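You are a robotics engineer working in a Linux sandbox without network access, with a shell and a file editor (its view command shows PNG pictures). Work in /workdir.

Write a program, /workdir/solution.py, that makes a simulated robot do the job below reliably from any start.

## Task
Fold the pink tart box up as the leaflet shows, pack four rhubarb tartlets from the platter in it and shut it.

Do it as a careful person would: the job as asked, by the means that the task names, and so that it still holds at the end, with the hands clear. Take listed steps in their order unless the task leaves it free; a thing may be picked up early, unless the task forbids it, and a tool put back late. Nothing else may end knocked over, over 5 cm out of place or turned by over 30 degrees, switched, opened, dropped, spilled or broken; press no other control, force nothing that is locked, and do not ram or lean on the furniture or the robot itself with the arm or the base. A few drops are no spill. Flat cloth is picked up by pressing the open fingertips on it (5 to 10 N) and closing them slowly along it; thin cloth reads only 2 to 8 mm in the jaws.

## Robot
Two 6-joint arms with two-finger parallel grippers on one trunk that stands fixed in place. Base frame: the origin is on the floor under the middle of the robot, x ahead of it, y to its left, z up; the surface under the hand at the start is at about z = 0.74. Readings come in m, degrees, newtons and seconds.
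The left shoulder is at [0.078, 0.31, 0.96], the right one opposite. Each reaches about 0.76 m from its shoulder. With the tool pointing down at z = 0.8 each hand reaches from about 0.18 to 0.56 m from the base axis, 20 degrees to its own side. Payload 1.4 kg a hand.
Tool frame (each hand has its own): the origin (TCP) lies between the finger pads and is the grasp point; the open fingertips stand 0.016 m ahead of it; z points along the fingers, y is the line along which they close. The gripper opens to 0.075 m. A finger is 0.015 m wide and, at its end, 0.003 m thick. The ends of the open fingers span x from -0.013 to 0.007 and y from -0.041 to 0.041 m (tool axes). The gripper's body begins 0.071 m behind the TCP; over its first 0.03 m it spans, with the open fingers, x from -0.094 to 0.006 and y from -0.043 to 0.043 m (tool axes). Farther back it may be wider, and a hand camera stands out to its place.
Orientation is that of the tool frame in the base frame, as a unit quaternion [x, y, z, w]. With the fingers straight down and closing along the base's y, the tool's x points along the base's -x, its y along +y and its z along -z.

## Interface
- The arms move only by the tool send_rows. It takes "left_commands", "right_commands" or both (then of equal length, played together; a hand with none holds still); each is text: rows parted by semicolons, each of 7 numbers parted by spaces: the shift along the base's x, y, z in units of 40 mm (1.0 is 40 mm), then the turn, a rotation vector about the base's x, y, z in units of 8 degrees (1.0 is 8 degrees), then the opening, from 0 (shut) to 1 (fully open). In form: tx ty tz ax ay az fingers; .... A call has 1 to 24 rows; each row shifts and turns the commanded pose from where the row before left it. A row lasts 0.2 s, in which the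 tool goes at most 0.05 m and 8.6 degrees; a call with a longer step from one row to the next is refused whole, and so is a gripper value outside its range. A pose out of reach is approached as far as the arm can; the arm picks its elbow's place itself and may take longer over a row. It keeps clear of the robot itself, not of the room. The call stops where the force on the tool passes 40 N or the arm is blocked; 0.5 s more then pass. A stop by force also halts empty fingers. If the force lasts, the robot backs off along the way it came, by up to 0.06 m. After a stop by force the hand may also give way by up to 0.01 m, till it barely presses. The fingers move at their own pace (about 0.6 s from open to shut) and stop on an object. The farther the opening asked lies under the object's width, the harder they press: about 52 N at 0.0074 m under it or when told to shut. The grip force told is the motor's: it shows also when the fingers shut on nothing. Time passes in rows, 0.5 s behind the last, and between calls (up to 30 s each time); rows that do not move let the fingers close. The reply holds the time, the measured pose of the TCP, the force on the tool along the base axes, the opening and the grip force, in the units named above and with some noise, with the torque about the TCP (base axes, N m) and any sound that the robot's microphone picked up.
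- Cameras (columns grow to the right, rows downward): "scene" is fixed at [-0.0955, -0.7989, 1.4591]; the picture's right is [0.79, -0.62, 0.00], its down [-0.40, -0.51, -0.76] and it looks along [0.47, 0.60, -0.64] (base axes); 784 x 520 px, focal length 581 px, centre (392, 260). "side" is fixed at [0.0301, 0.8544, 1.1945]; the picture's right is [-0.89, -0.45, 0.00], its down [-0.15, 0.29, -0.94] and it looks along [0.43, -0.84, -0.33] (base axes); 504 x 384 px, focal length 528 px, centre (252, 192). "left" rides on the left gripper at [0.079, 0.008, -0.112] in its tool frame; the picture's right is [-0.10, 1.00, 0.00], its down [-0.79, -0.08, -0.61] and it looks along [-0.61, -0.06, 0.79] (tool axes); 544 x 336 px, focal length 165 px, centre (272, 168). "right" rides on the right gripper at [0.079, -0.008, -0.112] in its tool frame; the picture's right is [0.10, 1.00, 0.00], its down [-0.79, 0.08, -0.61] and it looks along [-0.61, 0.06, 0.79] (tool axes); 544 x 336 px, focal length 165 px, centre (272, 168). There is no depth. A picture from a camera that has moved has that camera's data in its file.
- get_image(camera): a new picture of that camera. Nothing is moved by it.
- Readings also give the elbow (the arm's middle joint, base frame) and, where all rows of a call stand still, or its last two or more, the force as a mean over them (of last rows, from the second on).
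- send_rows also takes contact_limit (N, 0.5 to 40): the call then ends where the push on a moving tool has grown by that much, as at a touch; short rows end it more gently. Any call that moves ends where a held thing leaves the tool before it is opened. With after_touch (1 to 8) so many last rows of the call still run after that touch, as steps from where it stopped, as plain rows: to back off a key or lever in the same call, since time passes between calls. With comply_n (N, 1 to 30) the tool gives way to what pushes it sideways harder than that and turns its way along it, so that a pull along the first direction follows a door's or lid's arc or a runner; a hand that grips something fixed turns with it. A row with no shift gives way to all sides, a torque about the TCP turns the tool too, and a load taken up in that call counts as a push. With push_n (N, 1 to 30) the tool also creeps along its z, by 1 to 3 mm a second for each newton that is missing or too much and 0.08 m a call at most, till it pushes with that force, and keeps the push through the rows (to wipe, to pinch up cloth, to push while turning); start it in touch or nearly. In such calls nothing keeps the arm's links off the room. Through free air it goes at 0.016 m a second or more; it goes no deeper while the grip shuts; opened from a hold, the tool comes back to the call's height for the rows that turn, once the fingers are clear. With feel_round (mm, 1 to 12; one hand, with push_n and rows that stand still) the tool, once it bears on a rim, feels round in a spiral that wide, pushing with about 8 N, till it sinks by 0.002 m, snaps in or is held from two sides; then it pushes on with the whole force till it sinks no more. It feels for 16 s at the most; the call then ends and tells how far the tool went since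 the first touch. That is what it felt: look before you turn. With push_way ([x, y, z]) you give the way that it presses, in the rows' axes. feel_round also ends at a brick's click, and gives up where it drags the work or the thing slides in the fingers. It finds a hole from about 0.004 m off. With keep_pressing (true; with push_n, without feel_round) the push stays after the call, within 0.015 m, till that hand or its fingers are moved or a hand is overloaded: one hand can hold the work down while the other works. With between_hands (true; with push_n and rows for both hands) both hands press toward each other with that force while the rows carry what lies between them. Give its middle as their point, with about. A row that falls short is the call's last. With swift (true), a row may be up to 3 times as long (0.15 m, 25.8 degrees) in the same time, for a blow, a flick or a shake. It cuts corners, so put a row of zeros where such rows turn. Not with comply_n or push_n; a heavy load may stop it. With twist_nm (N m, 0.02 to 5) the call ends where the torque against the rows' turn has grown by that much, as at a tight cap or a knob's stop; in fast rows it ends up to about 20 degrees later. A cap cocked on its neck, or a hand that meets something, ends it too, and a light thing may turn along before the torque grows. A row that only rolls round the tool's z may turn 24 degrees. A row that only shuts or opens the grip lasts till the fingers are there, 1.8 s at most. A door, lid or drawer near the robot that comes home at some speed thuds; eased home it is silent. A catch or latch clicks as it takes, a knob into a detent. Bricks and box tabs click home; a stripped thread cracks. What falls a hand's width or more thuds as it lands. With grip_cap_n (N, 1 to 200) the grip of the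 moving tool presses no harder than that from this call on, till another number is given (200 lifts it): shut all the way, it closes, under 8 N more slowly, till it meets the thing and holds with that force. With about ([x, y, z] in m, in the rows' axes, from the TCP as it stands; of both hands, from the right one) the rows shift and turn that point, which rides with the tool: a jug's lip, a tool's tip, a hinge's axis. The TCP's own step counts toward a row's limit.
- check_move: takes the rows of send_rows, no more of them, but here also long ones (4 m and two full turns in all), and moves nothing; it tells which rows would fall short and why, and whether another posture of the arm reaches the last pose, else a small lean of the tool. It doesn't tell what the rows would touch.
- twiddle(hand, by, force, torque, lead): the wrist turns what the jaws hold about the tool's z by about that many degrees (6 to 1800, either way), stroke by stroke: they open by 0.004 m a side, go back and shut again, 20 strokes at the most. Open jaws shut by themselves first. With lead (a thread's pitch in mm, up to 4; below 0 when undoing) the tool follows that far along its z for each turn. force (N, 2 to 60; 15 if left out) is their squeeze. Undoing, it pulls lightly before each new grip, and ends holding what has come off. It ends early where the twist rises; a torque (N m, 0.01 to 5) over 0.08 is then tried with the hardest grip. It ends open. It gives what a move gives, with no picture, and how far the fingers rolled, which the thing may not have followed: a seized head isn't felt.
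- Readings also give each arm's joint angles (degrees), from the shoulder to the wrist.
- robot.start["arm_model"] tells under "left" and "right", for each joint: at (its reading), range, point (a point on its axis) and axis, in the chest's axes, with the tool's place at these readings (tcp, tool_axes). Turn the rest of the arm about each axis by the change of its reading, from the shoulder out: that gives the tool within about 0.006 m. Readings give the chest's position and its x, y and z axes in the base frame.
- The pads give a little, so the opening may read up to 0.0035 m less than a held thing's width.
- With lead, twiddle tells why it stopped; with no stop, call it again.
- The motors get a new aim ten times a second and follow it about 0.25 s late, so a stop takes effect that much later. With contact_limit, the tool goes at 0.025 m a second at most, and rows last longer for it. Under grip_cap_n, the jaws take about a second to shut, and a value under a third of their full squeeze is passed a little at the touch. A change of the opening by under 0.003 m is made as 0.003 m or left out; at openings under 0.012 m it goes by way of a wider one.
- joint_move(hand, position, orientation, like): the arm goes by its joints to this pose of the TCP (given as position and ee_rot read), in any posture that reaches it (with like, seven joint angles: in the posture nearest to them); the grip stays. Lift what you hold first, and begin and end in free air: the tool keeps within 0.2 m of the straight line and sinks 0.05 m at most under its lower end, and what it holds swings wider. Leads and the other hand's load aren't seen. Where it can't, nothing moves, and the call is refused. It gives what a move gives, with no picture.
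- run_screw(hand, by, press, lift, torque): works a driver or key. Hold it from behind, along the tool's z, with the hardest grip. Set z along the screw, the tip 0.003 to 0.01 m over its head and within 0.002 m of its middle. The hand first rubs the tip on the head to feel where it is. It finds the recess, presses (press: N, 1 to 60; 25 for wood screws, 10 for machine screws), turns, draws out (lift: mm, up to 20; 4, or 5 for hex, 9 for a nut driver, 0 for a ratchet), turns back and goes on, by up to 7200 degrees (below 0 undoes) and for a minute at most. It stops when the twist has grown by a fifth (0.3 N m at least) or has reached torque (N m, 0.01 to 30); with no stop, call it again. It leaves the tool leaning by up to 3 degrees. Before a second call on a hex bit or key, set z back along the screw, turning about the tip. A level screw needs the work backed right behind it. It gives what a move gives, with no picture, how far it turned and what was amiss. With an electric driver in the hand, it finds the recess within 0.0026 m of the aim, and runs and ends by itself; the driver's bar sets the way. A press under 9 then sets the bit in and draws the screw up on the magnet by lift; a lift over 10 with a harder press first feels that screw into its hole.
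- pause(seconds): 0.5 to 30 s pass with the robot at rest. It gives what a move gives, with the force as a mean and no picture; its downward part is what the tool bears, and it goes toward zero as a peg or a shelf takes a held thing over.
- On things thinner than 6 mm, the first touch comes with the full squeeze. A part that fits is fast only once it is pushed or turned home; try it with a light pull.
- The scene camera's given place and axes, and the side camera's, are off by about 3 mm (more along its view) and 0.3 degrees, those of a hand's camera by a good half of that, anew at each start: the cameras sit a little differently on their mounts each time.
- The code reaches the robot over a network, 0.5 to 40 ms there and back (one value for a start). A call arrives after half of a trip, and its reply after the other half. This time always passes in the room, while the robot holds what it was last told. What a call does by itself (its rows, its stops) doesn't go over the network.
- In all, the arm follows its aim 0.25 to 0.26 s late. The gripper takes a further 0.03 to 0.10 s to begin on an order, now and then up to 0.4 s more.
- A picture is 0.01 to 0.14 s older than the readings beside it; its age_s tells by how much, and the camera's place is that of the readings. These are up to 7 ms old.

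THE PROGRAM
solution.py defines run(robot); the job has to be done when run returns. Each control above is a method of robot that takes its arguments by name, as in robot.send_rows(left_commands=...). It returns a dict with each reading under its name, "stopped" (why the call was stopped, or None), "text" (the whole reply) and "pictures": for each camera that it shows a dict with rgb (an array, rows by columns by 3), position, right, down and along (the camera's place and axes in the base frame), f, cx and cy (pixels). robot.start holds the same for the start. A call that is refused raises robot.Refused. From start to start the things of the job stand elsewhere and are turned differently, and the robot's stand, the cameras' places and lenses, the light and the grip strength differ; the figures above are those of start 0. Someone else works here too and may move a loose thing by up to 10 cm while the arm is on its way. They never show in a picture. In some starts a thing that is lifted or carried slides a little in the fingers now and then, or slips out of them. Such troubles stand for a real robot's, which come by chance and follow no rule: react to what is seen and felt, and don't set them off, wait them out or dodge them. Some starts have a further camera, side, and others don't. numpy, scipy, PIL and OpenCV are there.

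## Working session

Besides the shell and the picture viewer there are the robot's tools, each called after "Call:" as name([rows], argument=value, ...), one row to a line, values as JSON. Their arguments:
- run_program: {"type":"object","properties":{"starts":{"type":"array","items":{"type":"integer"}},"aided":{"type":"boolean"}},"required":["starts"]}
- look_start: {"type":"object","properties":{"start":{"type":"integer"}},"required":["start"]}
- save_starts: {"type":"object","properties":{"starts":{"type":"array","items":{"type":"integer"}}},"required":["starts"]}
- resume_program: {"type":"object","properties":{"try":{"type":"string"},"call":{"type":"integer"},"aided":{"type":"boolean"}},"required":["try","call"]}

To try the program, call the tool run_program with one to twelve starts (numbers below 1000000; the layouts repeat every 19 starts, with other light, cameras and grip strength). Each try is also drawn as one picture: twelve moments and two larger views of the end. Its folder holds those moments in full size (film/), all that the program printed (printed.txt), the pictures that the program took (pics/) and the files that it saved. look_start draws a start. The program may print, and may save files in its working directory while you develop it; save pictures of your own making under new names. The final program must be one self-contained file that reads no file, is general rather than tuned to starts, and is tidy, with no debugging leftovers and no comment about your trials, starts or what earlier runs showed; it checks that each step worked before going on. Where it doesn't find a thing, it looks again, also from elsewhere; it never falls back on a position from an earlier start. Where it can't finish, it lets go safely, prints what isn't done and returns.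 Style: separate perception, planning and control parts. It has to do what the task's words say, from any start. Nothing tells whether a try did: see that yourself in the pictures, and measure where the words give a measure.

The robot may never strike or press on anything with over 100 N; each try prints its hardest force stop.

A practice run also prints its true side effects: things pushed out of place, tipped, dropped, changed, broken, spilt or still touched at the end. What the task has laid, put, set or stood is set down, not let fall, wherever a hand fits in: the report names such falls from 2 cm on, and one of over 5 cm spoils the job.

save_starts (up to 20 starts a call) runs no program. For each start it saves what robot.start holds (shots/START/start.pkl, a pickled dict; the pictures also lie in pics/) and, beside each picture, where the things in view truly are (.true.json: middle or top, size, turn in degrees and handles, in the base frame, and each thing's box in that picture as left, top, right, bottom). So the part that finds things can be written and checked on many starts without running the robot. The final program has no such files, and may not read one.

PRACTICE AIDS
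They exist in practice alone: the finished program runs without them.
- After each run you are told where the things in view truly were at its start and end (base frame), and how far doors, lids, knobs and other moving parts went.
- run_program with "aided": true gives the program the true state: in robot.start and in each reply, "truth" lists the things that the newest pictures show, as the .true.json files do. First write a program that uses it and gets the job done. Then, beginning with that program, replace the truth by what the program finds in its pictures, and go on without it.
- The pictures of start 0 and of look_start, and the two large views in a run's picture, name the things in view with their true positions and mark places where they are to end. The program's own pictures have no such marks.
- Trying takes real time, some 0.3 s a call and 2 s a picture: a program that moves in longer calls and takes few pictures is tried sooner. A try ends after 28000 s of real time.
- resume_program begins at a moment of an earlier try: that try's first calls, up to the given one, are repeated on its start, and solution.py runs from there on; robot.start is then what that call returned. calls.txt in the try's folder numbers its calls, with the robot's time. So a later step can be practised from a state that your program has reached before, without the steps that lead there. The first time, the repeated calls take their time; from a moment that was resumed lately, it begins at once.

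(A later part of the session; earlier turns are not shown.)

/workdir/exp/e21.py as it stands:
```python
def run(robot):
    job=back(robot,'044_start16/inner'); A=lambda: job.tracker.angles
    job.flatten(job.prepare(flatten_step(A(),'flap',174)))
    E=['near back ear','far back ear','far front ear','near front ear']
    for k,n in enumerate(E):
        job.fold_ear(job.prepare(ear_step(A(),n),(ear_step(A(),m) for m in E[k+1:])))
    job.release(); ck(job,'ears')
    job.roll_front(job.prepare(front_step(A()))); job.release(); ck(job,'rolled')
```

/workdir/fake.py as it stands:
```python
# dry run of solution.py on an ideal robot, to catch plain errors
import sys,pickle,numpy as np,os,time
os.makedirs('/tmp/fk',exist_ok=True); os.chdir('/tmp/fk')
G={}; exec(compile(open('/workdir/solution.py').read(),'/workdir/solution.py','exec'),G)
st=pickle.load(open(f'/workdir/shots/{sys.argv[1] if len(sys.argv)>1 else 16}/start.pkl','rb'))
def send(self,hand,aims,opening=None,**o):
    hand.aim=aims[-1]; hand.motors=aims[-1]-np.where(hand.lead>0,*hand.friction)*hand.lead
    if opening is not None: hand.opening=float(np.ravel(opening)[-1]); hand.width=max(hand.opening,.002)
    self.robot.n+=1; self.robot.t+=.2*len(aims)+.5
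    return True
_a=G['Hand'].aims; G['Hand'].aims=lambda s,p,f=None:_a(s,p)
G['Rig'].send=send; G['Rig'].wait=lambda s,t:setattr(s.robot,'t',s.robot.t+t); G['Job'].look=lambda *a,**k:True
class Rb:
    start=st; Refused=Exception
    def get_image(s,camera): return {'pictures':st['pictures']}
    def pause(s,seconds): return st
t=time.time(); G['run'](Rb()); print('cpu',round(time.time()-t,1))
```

```bash
cd /workdir && wc -l src/*.py exp/dev.py exp/e21.py fake.py && cat src/a_geometry.py src/b_arm.py src/c_box.py
```

```text
   83 src/a_geometry.py
  129 src/b_arm.py
  100 src/c_box.py
   54 src/d_vision.py
   79 src/d_vision2.py
  170 src/d_vision3.py
  256 src/e_plan.py
  165 src/e_plan2.py
  204 src/f_control.py
  271 src/g_job.py
   99 exp/dev.py
    8 exp/e21.py
   17 fake.py
 1635 total
"""Fold the pink tart box, pack four tartlets in it and shut it."""
import copy
import itertools
import re

import cv2
import numpy as np
from scipy.spatial.transform import Rotation

# =====================================================================================
# Geometry and models
# =====================================================================================

X, Y, Z = np.eye(3)


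def unit(v):
    v = np.asarray(v, float)
    return v / (np.linalg.norm(v, axis=-1, keepdims=True) + 1e-12)


def length(v):
    return np.linalg.norm(v, axis=-1)


def turn(vector):
    """Rotation matrix of a rotation vector (radians)."""
    return cv2.Rodrigues(np.asarray(vector, float))[0]


def turn_deg(axis, degrees):
    return turn(unit(axis) * np.radians(degrees))


def turn_vector(matrix):
    return Rotation.from_matrix(matrix[:3, :3]).as_rotvec()


def pose(rotation=None, position=(0, 0, 0)):
    result = np.eye(4)
    if rotation is not None:
        result[:3, :3] = rotation
    result[:3, 3] = position
    return result


def inverse(frame):
    return pose(frame[:3, :3].T, -frame[:3, :3].T @ frame[:3, 3])


def apply(frames, points):
    """Map one point, or rows of points, by a pose or by each of a stack of poses."""
    points = np.asarray(points, float)
    if points.ndim == 1:
        return frames[..., :3, :3] @ points + frames[..., :3, 3]
    return points @ np.swapaxes(frames[..., :3, :3], -1, -2) + frames[..., None, :3, 3]


def shifted(frame, shift):
    return pose(frame[:3, :3], frame[:3, 3] + shift)


def about(point, axis, degrees):
    """The motion that turns about a line; many angles give a stack of motions."""
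    (x, y, z), angle = unit(axis), np.radians(degrees)[..., None, None]
    screw = np.array([[0, -z, y, 0], [z, 0, -x, 0], [-y, x, 0, 0], [0, 0, 0, 0]])
    screw[:3, 3] = -screw[:3, :3] @ point
    return np.eye(4) + np.sin(angle) * screw + (1 - np.cos(angle)) * (screw @ screw)


def difference(a, b):
    """Shift and rotation vector that lead from pose a to pose b."""
    return np.r_[b[:3, 3] - a[:3, 3], turn_vector(b[:3, :3] @ a[:3, :3].T)]


def moved(frame, step):
    return pose(turn(step[3:]) @ frame[:3, :3], frame[:3, 3] + step[:3])


def heading(degrees):
    return np.array([np.cos(np.radians(degrees)), np.sin(np.radians(degrees)), 0.0])


class Arm:
    """Kinematics of one arm, from the robot's own arm model. Angles are in radians."""
    JOINTS = [0, 1, 3, 4, 5, 6]
    SQUARE = np.radians([0, 0, 90, 90, 90, 0])
    STIFFNESS = np.array([80, 80, 80, 10, 10, 10.0])

    def __init__(self, model, chest):
        self.low, self.high = np.radians(model["range"])[self.JOINTS].T
        self.zero = np.radians(model["at"])[self.JOINTS]
        self.points = apply(chest, model["point"])[self.JOINTS]
        self.axes = unit(np.array(model["axis"])[self.JOINTS] @ chest[:3, :3].T)
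        axes = Rotation.from_matrix(np.array(model["tool_axes"]).T).as_matrix()
        self.tool = chest @ pose(axes, model["tcp"])
        self.stand = np.eye(4)
        self.tool, self.points, self.axes = self.chain(self.SQUARE)
        self.zero = self.SQUARE
        self.wrist = np.r_[self.points[5, :2], self.points[4, 2]]

    def displaced(self, motion, offsets):
        """This arm on a displaced stand, its joints off their readings by `offsets`."""
        arm = copy.copy(self)
        arm.stand = motion
        arm.low, arm.high = self.low + np.maximum(offsets, 0), self.high + np.minimum(offsets, 0)
        return arm

    def links(self, q):
        """Motion of each link from the square posture; q may be a stack of postures."""
        motions = [self.stand]
        for j in range(6):
            angle = np.degrees(q[..., j] - self.zero[j])
            motions.append(motions[-1] @ about(self.points[j], self.axes[j], angle))
        return motions[1:]

    def forward(self, q):
        return self.links(q)[5] @ self.tool

    def chain(self, q):
        """Tool pose, and a point and the axis of each joint."""
        links = self.links(q)
        return (links[5] @ self.tool, np.array([apply(m, p) for m, p in zip(links, self.points)]),
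                np.array([m[:3, :3] @ a for m, a in zip(links, self.axes)]))

    def jacobian(self, q):
        tool, points, axes = self.chain(q)
        return tool, np.vstack([np.cross(axes, tool[:3, 3] - points).T, axes.T])

    def solve(self, tools):
        """Postures for tool poses, and the degrees left to the nearest limit (< 0: none)."""
        motion = inverse(self.stand) @ tools @ inverse(self.tool)
        foot, shoulder, elbow, knuckle = self.points[:4]
        wrist = apply(motion, self.wrist) - foot
        azimuth = np.arctan2(wrist[..., 1], wrist[..., 0])
        m = about(foot, Z, -np.degrees(azimuth)) @ motion
        pitch = np.arctan2(m[..., 0, 2], m[..., 2, 2])
        sway = -np.arcsin(np.clip(m[..., 1, 2], -1, 1))
        roll = np.arctan2(m[..., 1, 0], m[..., 1, 1])
        upper, fore, last = length([elbow - shoulder, knuckle - elbow, self.wrist - knuckle])
        out = length(wrist[..., :2]) + last * np.sin(pitch) - (shoulder - foot)[0]
        up = wrist[..., 2] + last * np.cos(pitch) - (shoulder - foot)[2]
        span, rise = np.hypot(out, up), np.arctan2(up, out)
        first, second = (np.arccos(np.clip((a * a + span ** 2 - b * b) / (2 * a * span), -1, 1))
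                         for a, b in ((upper, fore), (fore, upper)))
        lean = np.pi / 2 - rise - first
        dip = second - rise + np.arcsin((knuckle - elbow)[2] / fore)
        q = self.SQUARE + np.stack([azimuth * self.axes[0, 2], lean, dip - lean, pitch - dip,
                                    sway * self.axes[4, 0], roll * self.axes[5, 2]], -1)
        stretch = first + second - 0.2 - 10 * np.maximum(0, span - upper - fore)
        return q, np.degrees(np.minimum(np.minimum(q - self.low, self.high - q).min(-1), stretch))

    def weight_torques(self, q):
        """Rough torque (N m) of the arm's own weight on each joint."""
        tool, points, axes = self.chain(q)
        centres = [points[0], points[1:3].mean(0), points[2:4].mean(0), points[4],
                   points[5] - 0.03 * tool[:3, 2], points[5] + 0.05 * tool[:3, 2]]
        weights = np.array([0, 14, 10, 4.5, 4, 8.0])
        levers = [weights[j:] @ (centres[j:] - points[j]) for j in range(6)]
        return (axes * np.cross(levers, -Z)).sum(1)

    def strain(self, q, force):
        """How far the aim has to lie beyond a posture for the fingertips to push with a force."""
        links = self.links(q)
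        tip = apply(links[5] @ self.tool, TIP * Z)
        torques = [(m[..., :3, :3] @ axis * np.cross(tip - apply(m, point), force)).sum(-1)
                   for m, point, axis in zip(links, self.points, self.axes)]
        return np.stack(torques, -1) / self.STIFFNESS

    def balls(self, q, width):
        """Centres and radii of balls that cover the arm and its gripper."""
        links = self.links(q)
        shoulder, elbow, knuckle = self.points[1:4]
        crook, motor = elbow + (0.05, 0, 0.055), self.wrist + 0.06 * X
        parts = [(1, beads(shoulder, elbow, 0.05, 0.055, 6)),
                 (2, beads(crook, knuckle, 0.045, 0.04, 6)),
                 (3, beads(self.wrist - 0.01 * X, motor, 0.038, 0.038, 3)),
                 (3, beads(knuckle, motor + 0.03 * Z, 0.03, 0.03, 2))]
        parts = [(apply(links[j], b[:, :3]), b[:, 3]) for j, b in parts]
        parts.append((gripper_centres(links[5] @ self.tool, width), GRIPPER[:, 3]))
        return np.concatenate([c for c, _ in parts], -2), np.concatenate([r for _, r in parts])


def beads(start, end, first_radius, last_radius, count):
    return np.linspace([*start, first_radius], [*end, last_radius], count)


def gripper_balls():
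    """The shut gripper as balls in the tool frame, and the finger (-1, 0, 1) of each."""
    body = np.vstack(
        [beads((-0.044, 0, -0.135), (-0.044, 0, -0.11), 0.033, 0.033, 2),
         beads((0.0, 0, -0.128), (0.055, 0, -0.123), 0.014, 0.014, 3),
         [(0.085, 0, -0.12, 0.024)]]
        + [beads((x, -0.034, -0.074), (x, 0.034, -0.074), 0.018, 0.018, 3)
           for x in (-0.081, -0.044, -0.008)])
    finger = np.vstack(
        [beads((0.0, 0.002, 0.0145), (-0.007, 0.002, 0.0145), 0.002, 0.002, 2),
         beads((-0.001, 0.003, 0.006), (-0.004, 0.012, -0.044), 0.004, 0.012, 5),
         beads((-0.013, 0.003, 0.006), (-0.05, 0.011, -0.042), 0.004, 0.011, 5),
         [(-0.083, 0.014, -0.06, 0.013)]])
    balls = np.vstack([body, finger, finger * (1, -1, 1, 1)])
    return balls, np.repeat([0, 1, -1], [len(body), len(finger), len(finger)])


def gripper_centres(tools, width):
    return apply(tools, GRIPPER[:, :3] + np.multiply.outer(width, np.outer(FINGER_SIDE, Y / 2)))


GRIPPER, FINGER_SIDE = gripper_balls()
FULL_OPEN = 0.075
TIP = 0.016

# The die-cut of the box. Box frame: origin in the middle of the floor panel, y toward the
# rolled front wall, z up. The "near" side is at -x, the "far" side at +x.
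CARD = 0.003
WALL = 0.0505
SIDE_X, EAR_Y, END_Y = 0.0865, 0.0882, 0.0916
TOP_Y, INNER_Y, TAB_Y = 0.1418, 0.1487, 0.1965
WING_X, WING_EDGE, FLAP_Y, FLAP_EDGE = 0.0825, 0.1228, 0.3145, 0.3555


class Panel:
    """A stiff convex piece of the blank; a positive angle folds it up and inward."""

    def __init__(self, parent, pivot, outward, outline):
        self.parent = parent
        self.pivot = np.array([*pivot, 0.0])
        self.outward = np.array([*outward, 0.0])
        self.axis = np.cross(self.outward, Z)
        outline = np.array(outline, float)
        if cv2.contourArea(outline.astype(np.float32), oriented=True) < 0:
            outline = outline[::-1]
        self.outline = np.c_[outline, np.zeros(len(outline))]
        self.edges = np.roll(self.outline, -1, 0) - self.outline
        self.normals = np.cross(unit(self.edges), Z)
        self.offsets = (self.normals * self.outline).sum(1)
        self.depth = ((self.outline - self.pivot) @ self.outward).max()

    def outside_by(self, points):
        return (points @ self.normals.T - self.offsets).max(-1)


def die_cut():
    def both(half):
        return half + [(-x, y) for x, y in reversed(half)]

    rim = SIDE_X + WALL
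    panels = {
        "floor": Panel(None, (0, 0), (1, 0), both([(SIDE_X, -END_Y), (SIDE_X, END_Y)])),
        "front": Panel("floor", (0, END_Y), (0, 1), both([(SIDE_X, END_Y), (SIDE_X, TOP_Y)])),
        "top": Panel("front", (0, TOP_Y), (0, 1), both([(0.0833, TOP_Y), (0.0833, INNER_Y)])),
        "inner": Panel("top", (0, INNER_Y), (0, 1), both([(0.0833, INNER_Y), (0.0818, TAB_Y)])),
        "back": Panel("floor", (0, -END_Y), (0, -1), both([(SIDE_X, -END_Y), (SIDE_X, -TOP_Y)])),
        "lid": Panel("back", (0, -TOP_Y), (0, -1), both([(WING_X, -TOP_Y), (WING_X, -FLAP_Y)])),
        "flap": Panel("lid", (0, -FLAP_Y), (0, -1), both([(0.0765, -FLAP_Y), (0.066, -FLAP_EDGE)])),
    }
    for name, s in (("near", -1), ("far", 1)):
        def mirrored(points):
            return [(s * x, y) for x, y in points]

        panels[name] = Panel("floor", (s * SIDE_X, 0), (s, 0), mirrored(
            [(SIDE_X, -EAR_Y), (rim, -EAR_Y), (rim, EAR_Y), (SIDE_X, EAR_Y)]))
        for end, e, tip in (("front", 1, 0.1472), ("back", -1, 0.1447)):
            panels[f"{name} {end} ear"] = Panel(name, (s * 0.112, e * EAR_Y), (0, e), mirrored(
                [(0.0888, e * EAR_Y), (0.135, e * EAR_Y), (0.135, e * (tip - 0.02)),
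                 (0.1255, e * tip), (0.0888, e * tip)]))
        panels[f"{name} wing"] = Panel("lid", (s * WING_X, -0.228), (s, 0), mirrored(
            [(WING_X, -0.1465), (0.0963, -0.1548), (0.1089, -0.1687), (WING_EDGE, -0.194),
             (WING_EDGE, -0.291), (WING_X, -0.307)]))
    return panels


PANELS = die_cut()
NAMES = list(PANELS)
# The inner wall with the narrow top strip, whose two creases bend like one.
ROLL = Panel("front", (0, TOP_Y + 0.002), (0, 1), PANELS["inner"].outline[:, :2])


def rest_angle(degrees):
    """Where a crease comes to rest after it has been held at an angle."""
    return 0.645 * (degrees - 12)


def lineage(name):
    """The creases between a panel and the floor."""
    return [] if name == "floor" else [name] + lineage(PANELS[name].parent)


def slope_of(name, angles):
    """How far a panel with a level hinge is turned up from the table."""
    return sum(angles[n] for n in lineage(name) if PANELS[n].axis @ PANELS[name].axis > 0.5)


def panel_frames(angles):
    """For each panel, the map from the flat blank to the box frame."""
    frames = {"floor": np.eye(4)}
    for name in NAMES[1:]:
        panel = PANELS[name]
        frames[name] = frames[panel.parent] @ about(panel.pivot, panel.axis, angles.get(name, 0))
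    return frames


def box_distance(points, frames, names=NAMES):
    """Distance of points (box frame) from the card."""
    result = np.inf
    for name in names:
        local = apply(inverse(frames[name]), points)
        beside = np.maximum(PANELS[name].outside_by(local), 0)
        result = np.minimum(result, np.hypot(beside, local[..., 2]))
    return result - CARD / 2
```

```bash
cd /workdir && cat src/e_plan.py src/e_plan2.py
```

```text
# =====================================================================================
# Planning
# =====================================================================================

DOWN = np.diag([-1.0, 1.0, -1.0])
PLATE_CENTRE, PLATE_HALF = np.array([0, 0, 0.87]), np.array([0.15, 0.43, 0.03])
FINGER_BALLS = np.count_nonzero(FINGER_SIDE)


class Stuck(Exception):
    """A step cannot be done as things stand."""


def joint_path(arm, start, end, speed=1.0):
    """A smooth line in joint space, one posture a row."""
    frames = arm.forward(np.linspace(start, end, 6))
    steps = np.array([difference(a, b) for a, b in zip(frames, frames[1:])])
    rows = 5 * max(length(steps[:, :3]).max() / 0.04, length(steps[:, 3:]).max() / 0.13) / speed
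    pace = np.cumsum([0.5] + [1.0] * int(rows) + [0.5, 0.2])
    return [start + (end - start) * t for t in pace / pace[-1]]


def line(start, end, step=0.01, degrees=6.0):
    """Tool poses on a straight line, without the first."""
    change = difference(start, end)
    count = 1 + int(max(length(change[:3]) / step, np.degrees(length(change[3:])) / degrees))
    return [moved(start, change * (i + 1) / count) for i in range(count)]


def tool_at(rotation, point, on_tool=(-0.0035, 0, TIP)):
    """The tool pose that puts a point of the tool on a point in space."""
    return pose(rotation, np.asarray(point) - rotation @ np.asarray(on_tool, float))


def backed(tool, distance):
    return shifted(tool, -distance * tool[:3, 2])


def upright_tool(closing):
    """Rotation of a tool that points down and closes along a level direction."""
    return np.array([np.cross(closing, -Z), closing, -Z]).T


def fingertip(rotation, width=0.0, toward=Z):
    """In the tool frame, the lower corner of the end of the finger on one side."""
    return np.array([-0.0035 - 0.0055 * np.clip(10 * rotation[2, 0], -1, 1),
                     np.sign(rotation[:, 1] @ toward) * width / 2, TIP])


def placed(x, y, yaw):
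    return pose(turn(Z * yaw), [x, y, TABLE + CARD / 2])


class Stroke:
    """One way to do a step: the poses (box frame) that a hand has to reach."""

    def __init__(self, side, cost=0.0, touches=(), **details):
        self.side, self.cost, self.touches = side, cost, list(touches)
        self.__dict__.update(details)

    def through(self, tools, width=FULL_OPEN, push=0.0):
        """Set the poses, with the opening and the downward push at each."""
        self.tools = np.array(tools)
        self.width, self.push = (np.broadcast_to(value, len(self.tools)) for value in (width, push))
        return self


class Step:
    """The strokes that can do a step, and those with which the other hand can steady the box."""

    def __init__(self, angles, strokes, holders=None):
        self.strokes = clear_of_card(strokes, angles)
        self.holders = holders and clear_of_card(holders, angles)


def clear_of_card(strokes, angles):
    """The strokes in which the gripper meets no standing panel but those it is meant to."""
    frames = panel_frames(angles)
    standing = [n for n in NAMES if apply(frames[n], PANELS[n].outline)[:, 2].max() > 0.01]

    def clear(stroke):
        names = [n for n in standing if n not in stroke.touches]
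        centres = gripper_centres(stroke.tools, stroke.width)
        return np.min(box_distance(centres, frames, names) - GRIPPER[:, 3]) > 0

    return [stroke for stroke in strokes if clear(stroke)]


def gap(balls, others):
    """Least distance between two sets of balls; the first may be a stack of sets."""
    (centres, radii), (other_centres, other_radii) = balls, others
    squares = ((centres ** 2).sum(-1)[..., None] + (other_centres ** 2).sum(-1)
               - 2 * centres @ other_centres.T)
    return (np.sqrt(np.abs(squares)) - radii[:, None] - other_radii).min((-1, -2))


def merged(centres, radii):
    return centres.reshape(-1, 3), np.resize(radii, centres.size // 3)


class Planner:
    """Chooses strokes, places for the box and free paths. Room below 0 is too little."""
    PLACES = np.array(list(itertools.product(
        np.arange(0.28, 0.47, 0.02), np.arange(-0.39, -0.05, 0.03), np.radians(np.arange(-40, 33, 8)))))
    BORNE = np.array([(x, y, 0) for x in (-0.06, 0.06) for y in (0.08, -0.2)])
    SPARE = 0.35

    def __init__(self, tracker, table):
        self.tracker, self.table = tracker, table
        self.random = np.random.default_rng(0)

    def bodies(self, side, q, width):
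        """An arm as balls: where it truly is, and where the robot's own keep-out takes it to be."""
        tracker = self.tracker
        return (tracker.arm(side).balls(q, width),
                tracker.arms[side].balls(q - tracker[side, "zero"], width))

    def room(self, side, q, width, beside=None, aim=False):
        """Spare distance of an arm from the robot, the table and what stands on it."""
        true, read = self.bodies(side, q, width)
        centres, radii = read[0][..., 3:, :], read[1][3:]
        plate = length(np.maximum(np.abs(centres - PLATE_CENTRE) - PLATE_HALF, 0)) - 0.02
        rooms = [(np.minimum(plate, length(centres[..., :2]) - 0.06) - radii).min(-1)]
        if beside is not None:
            rooms.append(gap(read, beside[1]) - 0.008)
        if not aim:
            centres, radii = true
            rooms.append((self.table.distance(centres) - 0.01 - radii).min(-1))
            rooms.append((centres[..., 2] - radii)[..., :-FINGER_BALLS].min(-1) - TABLE - CARD)
            if beside is not None:
                rooms.append(gap(true, beside[0]) - 0.004)
        return np.min(rooms, 0)

    def aims(self, stroke, q):
        """The aims that give a stroke's push in its postures."""
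        return q + self.tracker.arm(stroke.side).strain(q, -np.outer(stroke.push, Z))

    def rate(self, stroke, boxes, beside=None):
        """How comfortable (up to 1) a stroke is with the box at each of some poses."""
        q, margin = self.tracker.arm(stroke.side).solve(boxes[:, None] @ stroke.tools)
        score = np.minimum((margin.min(1) - 2) / 8, 1)
        score[np.abs(np.diff(q, axis=1)).max((1, 2), initial=0) > 2] = -9
        fit = score > 0
        if fit.any():
            q = q[fit]
            room = self.room(stroke.side, q, stroke.width, beside)
            if stroke.push.any():
                room = np.minimum(
                    room, self.room(stroke.side, self.aims(stroke, q), stroke.width, beside, True))
            score[fit] = np.minimum(score[fit], room.min(1) / 0.015)
        return score

    def obstacle(self, side, q, aims, width):
        """An arm in some postures as one obstacle for the other."""
        return (merged(*self.bodies(side, q, width)[0]),
                merged(*self.bodies(side, np.array([q, aims]), width)[1]))

    def standing(self, hand):
        return self.obstacle(hand.side, hand.q, hand.q + hand.aim - hand.motors, hand.width)

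    def sweep(self, stroke, box):
        q = self.tracker.arm(stroke.side).solve(box @ stroke.tools)[0]
        return self.obstacle(stroke.side, q, self.aims(stroke, q), stroke.width)

    def ranked(self, strokes, box, beside=None, spare=0.0):
        """The possible strokes, best first."""
        rates = [(self.rate(stroke, box[None], beside)[0], stroke) for stroke in strokes]
        return [s for rate, s in sorted(rates, key=lambda r: r[1].cost - r[0]) if rate > spare]

    def choose(self, step, box, spare=0.0):
        """The best stroke of a step and its holder, or None."""
        strokes = self.ranked(step.strokes, box, spare=spare)
        if step.holders is None:
            return (strokes[0], None) if strokes else None
        holders = self.ranked(step.holders, box, spare=spare)
        for stroke in strokes[:10]:
            others = [holder for holder in holders if holder.side != stroke.side]
            for holder in self.ranked(others, box, self.sweep(stroke, box), spare):
                return stroke, holder
        return None

    def free_places(self):
        """The places (x, y, yaw) to which the box can slide, and what is bad about each."""
        now, frames = self.tracker["place"], panel_frames(self.tracker.angles)
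        rim = np.vstack([apply(frames[name], RIMS[name][0][::6]) for name in NAMES])
        places = np.vstack([now, self.PLACES])
        ways = np.array([[placed(*p) for p in np.linspace(now, place, 6)] for place in places])
        clear = self.table.distance(apply(ways, rim)).min(-1)
        borne = self.table.support(apply(ways[:, -1], self.BORNE)).min(-1)
        free = (clear.min(1) >= min(clear[0, 0], 0.015) - 0.003) & (clear[:, -1] > 0.015) & (borne > -0.04)
        free[0] = True
        cost = length((places - now) * (1, 1, 0.2)) - 25 * np.minimum(borne, 0)
        cost[1:] += 0.3
        return places[free], cost[free]

    def best_place(self, steps):
        """A pose of the box that suits the first step and, if it can, those that follow."""
        places, cost = self.free_places()
        boxes = np.array([placed(*place) for place in places])
        gains, parts = [], []
        for k, step in enumerate(steps):
            groups = [step.strokes, step.holders or []]
            rates = [np.reshape([self.rate(s, boxes) for s in group], (-1, len(boxes))) for group in groups]
            gain = np.zeros(len(boxes))
            for stroke, rate in zip(step.strokes, rates[0]):
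                others = [holder.side != stroke.side for holder in groups[1]]
                if step.holders is not None:
                    rate = np.minimum(rate, rates[1][others].max(0, initial=0))
                gain = np.maximum(gain, (rate > self.SPARE) * (2 + rate - stroke.cost))
            gains.append((gain + 20 * (gain > 0) * (k == 0)) * 0.8 ** k)
            parts.append([list(zip(group, rate)) for group, rate in zip(groups, rates)])
        gains, checked = np.array(gains), set()
        while True:
            score = (gains * np.cumprod(gains > 0, 0)).sum(0) - cost
            best = score.argmax()
            if gains[0, best] == 0:
                raise Stuck("there is no place on the table where the hands can do it")
            if best in checked:
                return boxes[best]
            checked.add(best)
            for k, step in enumerate(steps):
                if step.holders is not None and gains[:k + 1, best].all():
                    part = copy.copy(step)
                    part.strokes, part.holders = (
                        [s for s, rate in group if rate[best] > self.SPARE] for group in parts[k])
                    if not self.choose(part, boxes[best], self.SPARE):
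                        gains[k] *= np.minimum(1, 0.9 + 2 * length((places - places[best]) * (1, 0.5, 0.15)))
                        gains[k, best] = 0

    def route(self, side, start, end, width, beside):
        """Postures to go by, on a way that keeps clear of everything."""
        arm, to_box, frames = self.tracker.arm(side), inverse(self.tracker.box), panel_frames(self.tracker.angles)

        def room(q):
            centres, radii = arm.balls(q, width)
            card = (box_distance(apply(to_box, centres), frames) - radii).min(-1)
            low = (centres[..., 2] - radii).min(-1) - TABLE
            return np.min([self.room(side, q, width, beside) + 0.015, card, low], 0)

        need = min(0.025, room(start) - 0.003, room(end) - 0.003)
        if room(np.linspace(start, end, 30)).min() >= need:
            return [end]
        for spread in (0.15, 0.3, 0.5, 0.8):
            offsets = spread * (self.random.normal(size=(40, 1, 6)) * 0.6 + (0, -0.6, -0.3, 0.5, 0, 0))
            vias = np.linspace(start, end, 7)[[1, 5]] + offsets
            vias = np.clip(vias, arm.low + 0.1, arm.high - 0.1)
            legs = [(start, vias[:, 0]), (vias[:, 0], vias[:, 1]), (vias[:, 1], end)]
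            q = np.concatenate([np.linspace(a, b, n) for (a, b), n in zip(legs, (8, 20, 8))])
            rooms = room(q)
            good = (rooms.min(0) >= need) & (np.abs(arm.solve(arm.forward(q))[0] - q).max((0, 2)) < 0.05)
            if good.any():
                score = 20 * np.minimum(rooms, 0.04).mean(0) - 0.3 * length(offsets[:, 0])
                return [*vias[np.where(good, score, -np.inf).argmax()], end]
        raise Stuck("no free way for the arm")


BITE = 0.024
PINCH_PUSH, PIN_PUSH = 26, 24


def hinge_grips(name, leans=(12, 24), places=(0, 0.025, -0.025)):
    """Tool rotations and hinge points from which a panel with a level hinge is worked."""
    panel = ROLL if name == "inner" else PANELS[name]
    return [Stroke(side, 0.3 * (lean / leans[-1]) ** 2 + 2 * abs(along),
                   [n for n in NAMES if name in lineage(n)] + lineage(name), name=name, panel=panel,
                   rotation=turn_deg(panel.outward, lean) @ upright_tool(flip * panel.outward),
                   hinge=panel.pivot + along * np.abs(panel.axis))
            for side, flip, lean, along in itertools.product(
                SIDES, (1, -1), [0, *leans, *np.negative(leans)], places)]


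def pinch_pose(stroke, tilt, width, inset):
    """The inner fingertip stands on the card, `inset` inside a panel's hinge."""
    panel = stroke.panel
    return tool_at(turn_deg(panel.axis, tilt) @ stroke.rotation,
                   stroke.hinge - inset * panel.outward + CARD / 2 * Z,
                   fingertip(stroke.rotation, width, -panel.outward))


def outer_pose(stroke, tilt, width, out, up=-CARD / 2):
    """The outer fingertip is `out` beyond a panel's hinge and `up` above it."""
    panel = stroke.panel
    return tool_at(turn_deg(panel.axis, tilt) @ stroke.rotation,
                   stroke.hinge + out * panel.outward + up * Z,
                   fingertip(stroke.rotation, width, panel.outward))


def span_poses(stroke, tips):
    """Tool poses and openings for pairs of inner and outer fingertip places (out, up)."""
    inner, outer = np.swapaxes(tips, 0, 1)
    out, up = (outer - inner).T
    widths, tilts = np.hypot(out, up), np.degrees(np.arctan2(up, out))
    return np.array([outer_pose(stroke, *row) for row in np.c_[tilts, widths, outer]]), widths


def on_face(degrees, radius):
    """A point (out from the hinge, up) on the outer face of a panel."""
    return (radius * heading(degrees) + CARD / 2 * heading(degrees - 90))[:2]


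def clasp_pose(stroke, degrees, bite=BITE, tilt=0.0):
    """Tool pose and opening with a raised panel's rim `bite` up the outer finger and the
    inner fingertip on its face."""
    panel, slant = stroke.panel, np.radians(degrees - tilt)
    rim = apply(about(stroke.hinge, panel.axis, degrees),
                stroke.hinge + panel.depth * panel.outward - CARD / 2 * Z)
    width = (bite * np.cos(slant) + CARD) / np.sin(slant)
    on_tool = fingertip(stroke.rotation, width, panel.outward) - bite * Z
    return tool_at(turn_deg(panel.axis, tilt) @ stroke.rotation, rim, on_tool), width


def face_pose(stroke, degrees):
    """The jaws hold a panel flat between them."""
    return clasp_pose(stroke, degrees, BITE, degrees - 90)[0]


def pinch_step(angles, name):
    """Pinch a flat panel up and clasp it."""
    strokes = hinge_grips(name)
    for stroke in strokes:
        stroke.tilt = 48 if name == "inner" else 36
        down = outer_pose(stroke, -4, FULL_OPEN, stroke.panel.depth + 0.009)
        stroke.through([shifted(down, 0.07 * Z), down, pinch_pose(stroke, stroke.tilt, 0.05, 0),
                        face_pose(stroke, 90)],
                       [FULL_OPEN, FULL_OPEN, 0.06, 0.03], [0, PINCH_PUSH, PINCH_PUSH, 0])
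    return Step(angles, strokes)


def crease_step(angles, name, degrees):
    """Clasp a raised panel and bend it past upright."""
    strokes = hinge_grips(name)
    for stroke in strokes:
        down, back = clasp_pose(stroke, 35)[0], face_pose(stroke, 82)
        stroke.through([shifted(down, 0.07 * Z), down, face_pose(stroke, degrees), backed(back, 0.06)],
                       [FULL_OPEN, FULL_OPEN, 0, 0.03])
    return Step(angles, strokes)


def flatten_step(angles, name, degrees):
    """One fingertip holds the card down while the other lays a standing panel over on it."""
    strokes = hinge_grips(name)
    depth = PANELS[name].depth
    inner = np.array([-depth - 0.004, CARD / 2])
    outers = [inner + FULL_OPEN * heading(tilt)[:2] for tilt in (4, 12)]
    outers += [on_face(*point) for point in np.linspace((90, 0.55 * depth), (degrees, 0.7 * depth), 8)]
    for stroke in strokes:
        stroke.way, stroke.widths = span_poses(stroke, [(inner, outer) for outer in outers])
        stroke.through([shifted(stroke.way[0], 0.07 * Z), *stroke.way[[0, 5, -1]]],
                       stroke.widths[[0, 0, 5, -1]], [0, PIN_PUSH, PIN_PUSH, PIN_PUSH])
    return Step(angles, strokes)


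def hold_strokes(name, degrees, places=(0, 0.05, -0.05)):
    """Take a standing panel by its faces."""
    strokes = hinge_grips(name, (20, 40), places)
    for stroke in strokes:
        grip = face_pose(stroke, degrees)
        stroke.through([backed(grip, 0.06), grip], [0.04, 0.01])
    return strokes


def pin_strokes(spots):
    """The shut fingertips hold card down on the table."""
    strokes = []
    for side, spot, yaw, lean in itertools.product(SIDES, spots, range(-90, 91, 30), (0, 25, 50)):
        rotation = turn_deg(Z, yaw) @ DOWN @ turn_deg(Y, -lean)
        down = tool_at(rotation, (*spot, CARD / 2), fingertip(rotation))
        strokes.append(Stroke(side, 0.004 * lean).through([shifted(down, 0.075 * Z), down], 0, [0, PIN_PUSH]))
    return strokes


def ear_pose(stroke, degrees):
    return panel_frames({stroke.wall: stroke.upright, stroke.name: degrees})[stroke.name] @ stroke.grip


def ear_step(angles, name):
    """Take an ear from above by its faces and twist it in."""
    ear, strokes = PANELS[name], []
    wall = PANELS[ear.parent]
    spot = wall.pivot + 0.023 * wall.outward + (EAR_Y + 0.033) * ear.outward
    for side, flip, upright, lean, degrees in itertools.product(
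            SIDES, (1, -1), (86, 80), (0, 12, -12), (144, 128)):
        rotation = np.array([np.cross(flip * Z, -wall.outward), flip * Z, -wall.outward]).T
        stroke = Stroke(side, abs(lean) / 60 + (144 - degrees) / 40, lineage(name), name=name,
                        wall=ear.parent, upright=upright, degrees=degrees,
                        grip=tool_at(turn_deg(Z, lean) @ rotation, spot, (-0.008, 0, TIP)))
        tools = [ear_pose(stroke, a) for a in np.linspace(angles[name], degrees, 5)]
        strokes.append(stroke.through([backed(tools[0], 0.05), *tools, backed(tools[2], 0.06)], 0.03))
    other = "far" if ear.parent == "near" else "near"
    places = [0.055] + [0.12] * bool(angles[f"{other} front ear"] < 8)
    return Step(angles, strokes, hold_strokes(other, angles[other] + 3, places)
                + hold_strokes("inner", slope_of("inner", angles) + 3, (0, 0.06, -0.06)))


# Angles of the front wall and of the roll on it while the hand that holds the roll lifts both.
FRONT_LIFT = [(0, 68), (14, 70), (28, 64), (40, 54), (20, 60)]
# The outer fingertip pushes the wall upright: tilt, distance out from the hinge, height.
FRONT_PUSH = [(-45, 0.085, 0.08), (-45, 0.075, 0.009), (-45, 0.04, 0.01), (-45, 0.027, 0.022),
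              (-48, 0.014, 0.032), (-52, 0.003, 0.035)]
# The inner fingertip rolls the inner wall in: its direction, the distance of the inner
# fingertip from the fold, and the height of the outer one.
FRONT_ROLL = [(150, 0.04, 0.035), (175, 0.039, 0.034), (200, 0.037, 0.032), (225, 0.034, 0.029),
              (250, 0.031, 0.026)]


def front_step(angles):
    """Lift the front wall by the inner wall, push it upright and roll the inner wall in."""
    strokes, front = hinge_grips("inner", (15, 30), (0,)), PANELS["front"]
    fold = np.array([-0.001, INNER_Y - END_Y - 0.001])
    for stroke in strokes:
        lift = [about(front.pivot, front.axis, wall) @ face_pose(stroke, roll) for wall, roll in FRONT_LIFT]
        stroke.lift = np.array([backed(lift[0], 0.05), *lift, backed(lift[-1], 0.05)])
        stroke.panel, stroke.hinge = front, front.pivot
        stroke.shove = np.array([outer_pose(stroke, tilt, FULL_OPEN, *at) for tilt, *at in FRONT_PUSH])
        stroke.roll, stroke.widths = span_poses(stroke, [
            (fold + on_face(angle, radius), on_face(90, height)) for angle, radius, height in FRONT_ROLL])
        stroke.through([*stroke.lift, *stroke.shove, *stroke.roll], 0.05)
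        stroke.touches += ["near front ear", "far front ear"]
    return Step(angles, strokes, pin_strokes([(0, -0.04), (0, -0.125)]))
```

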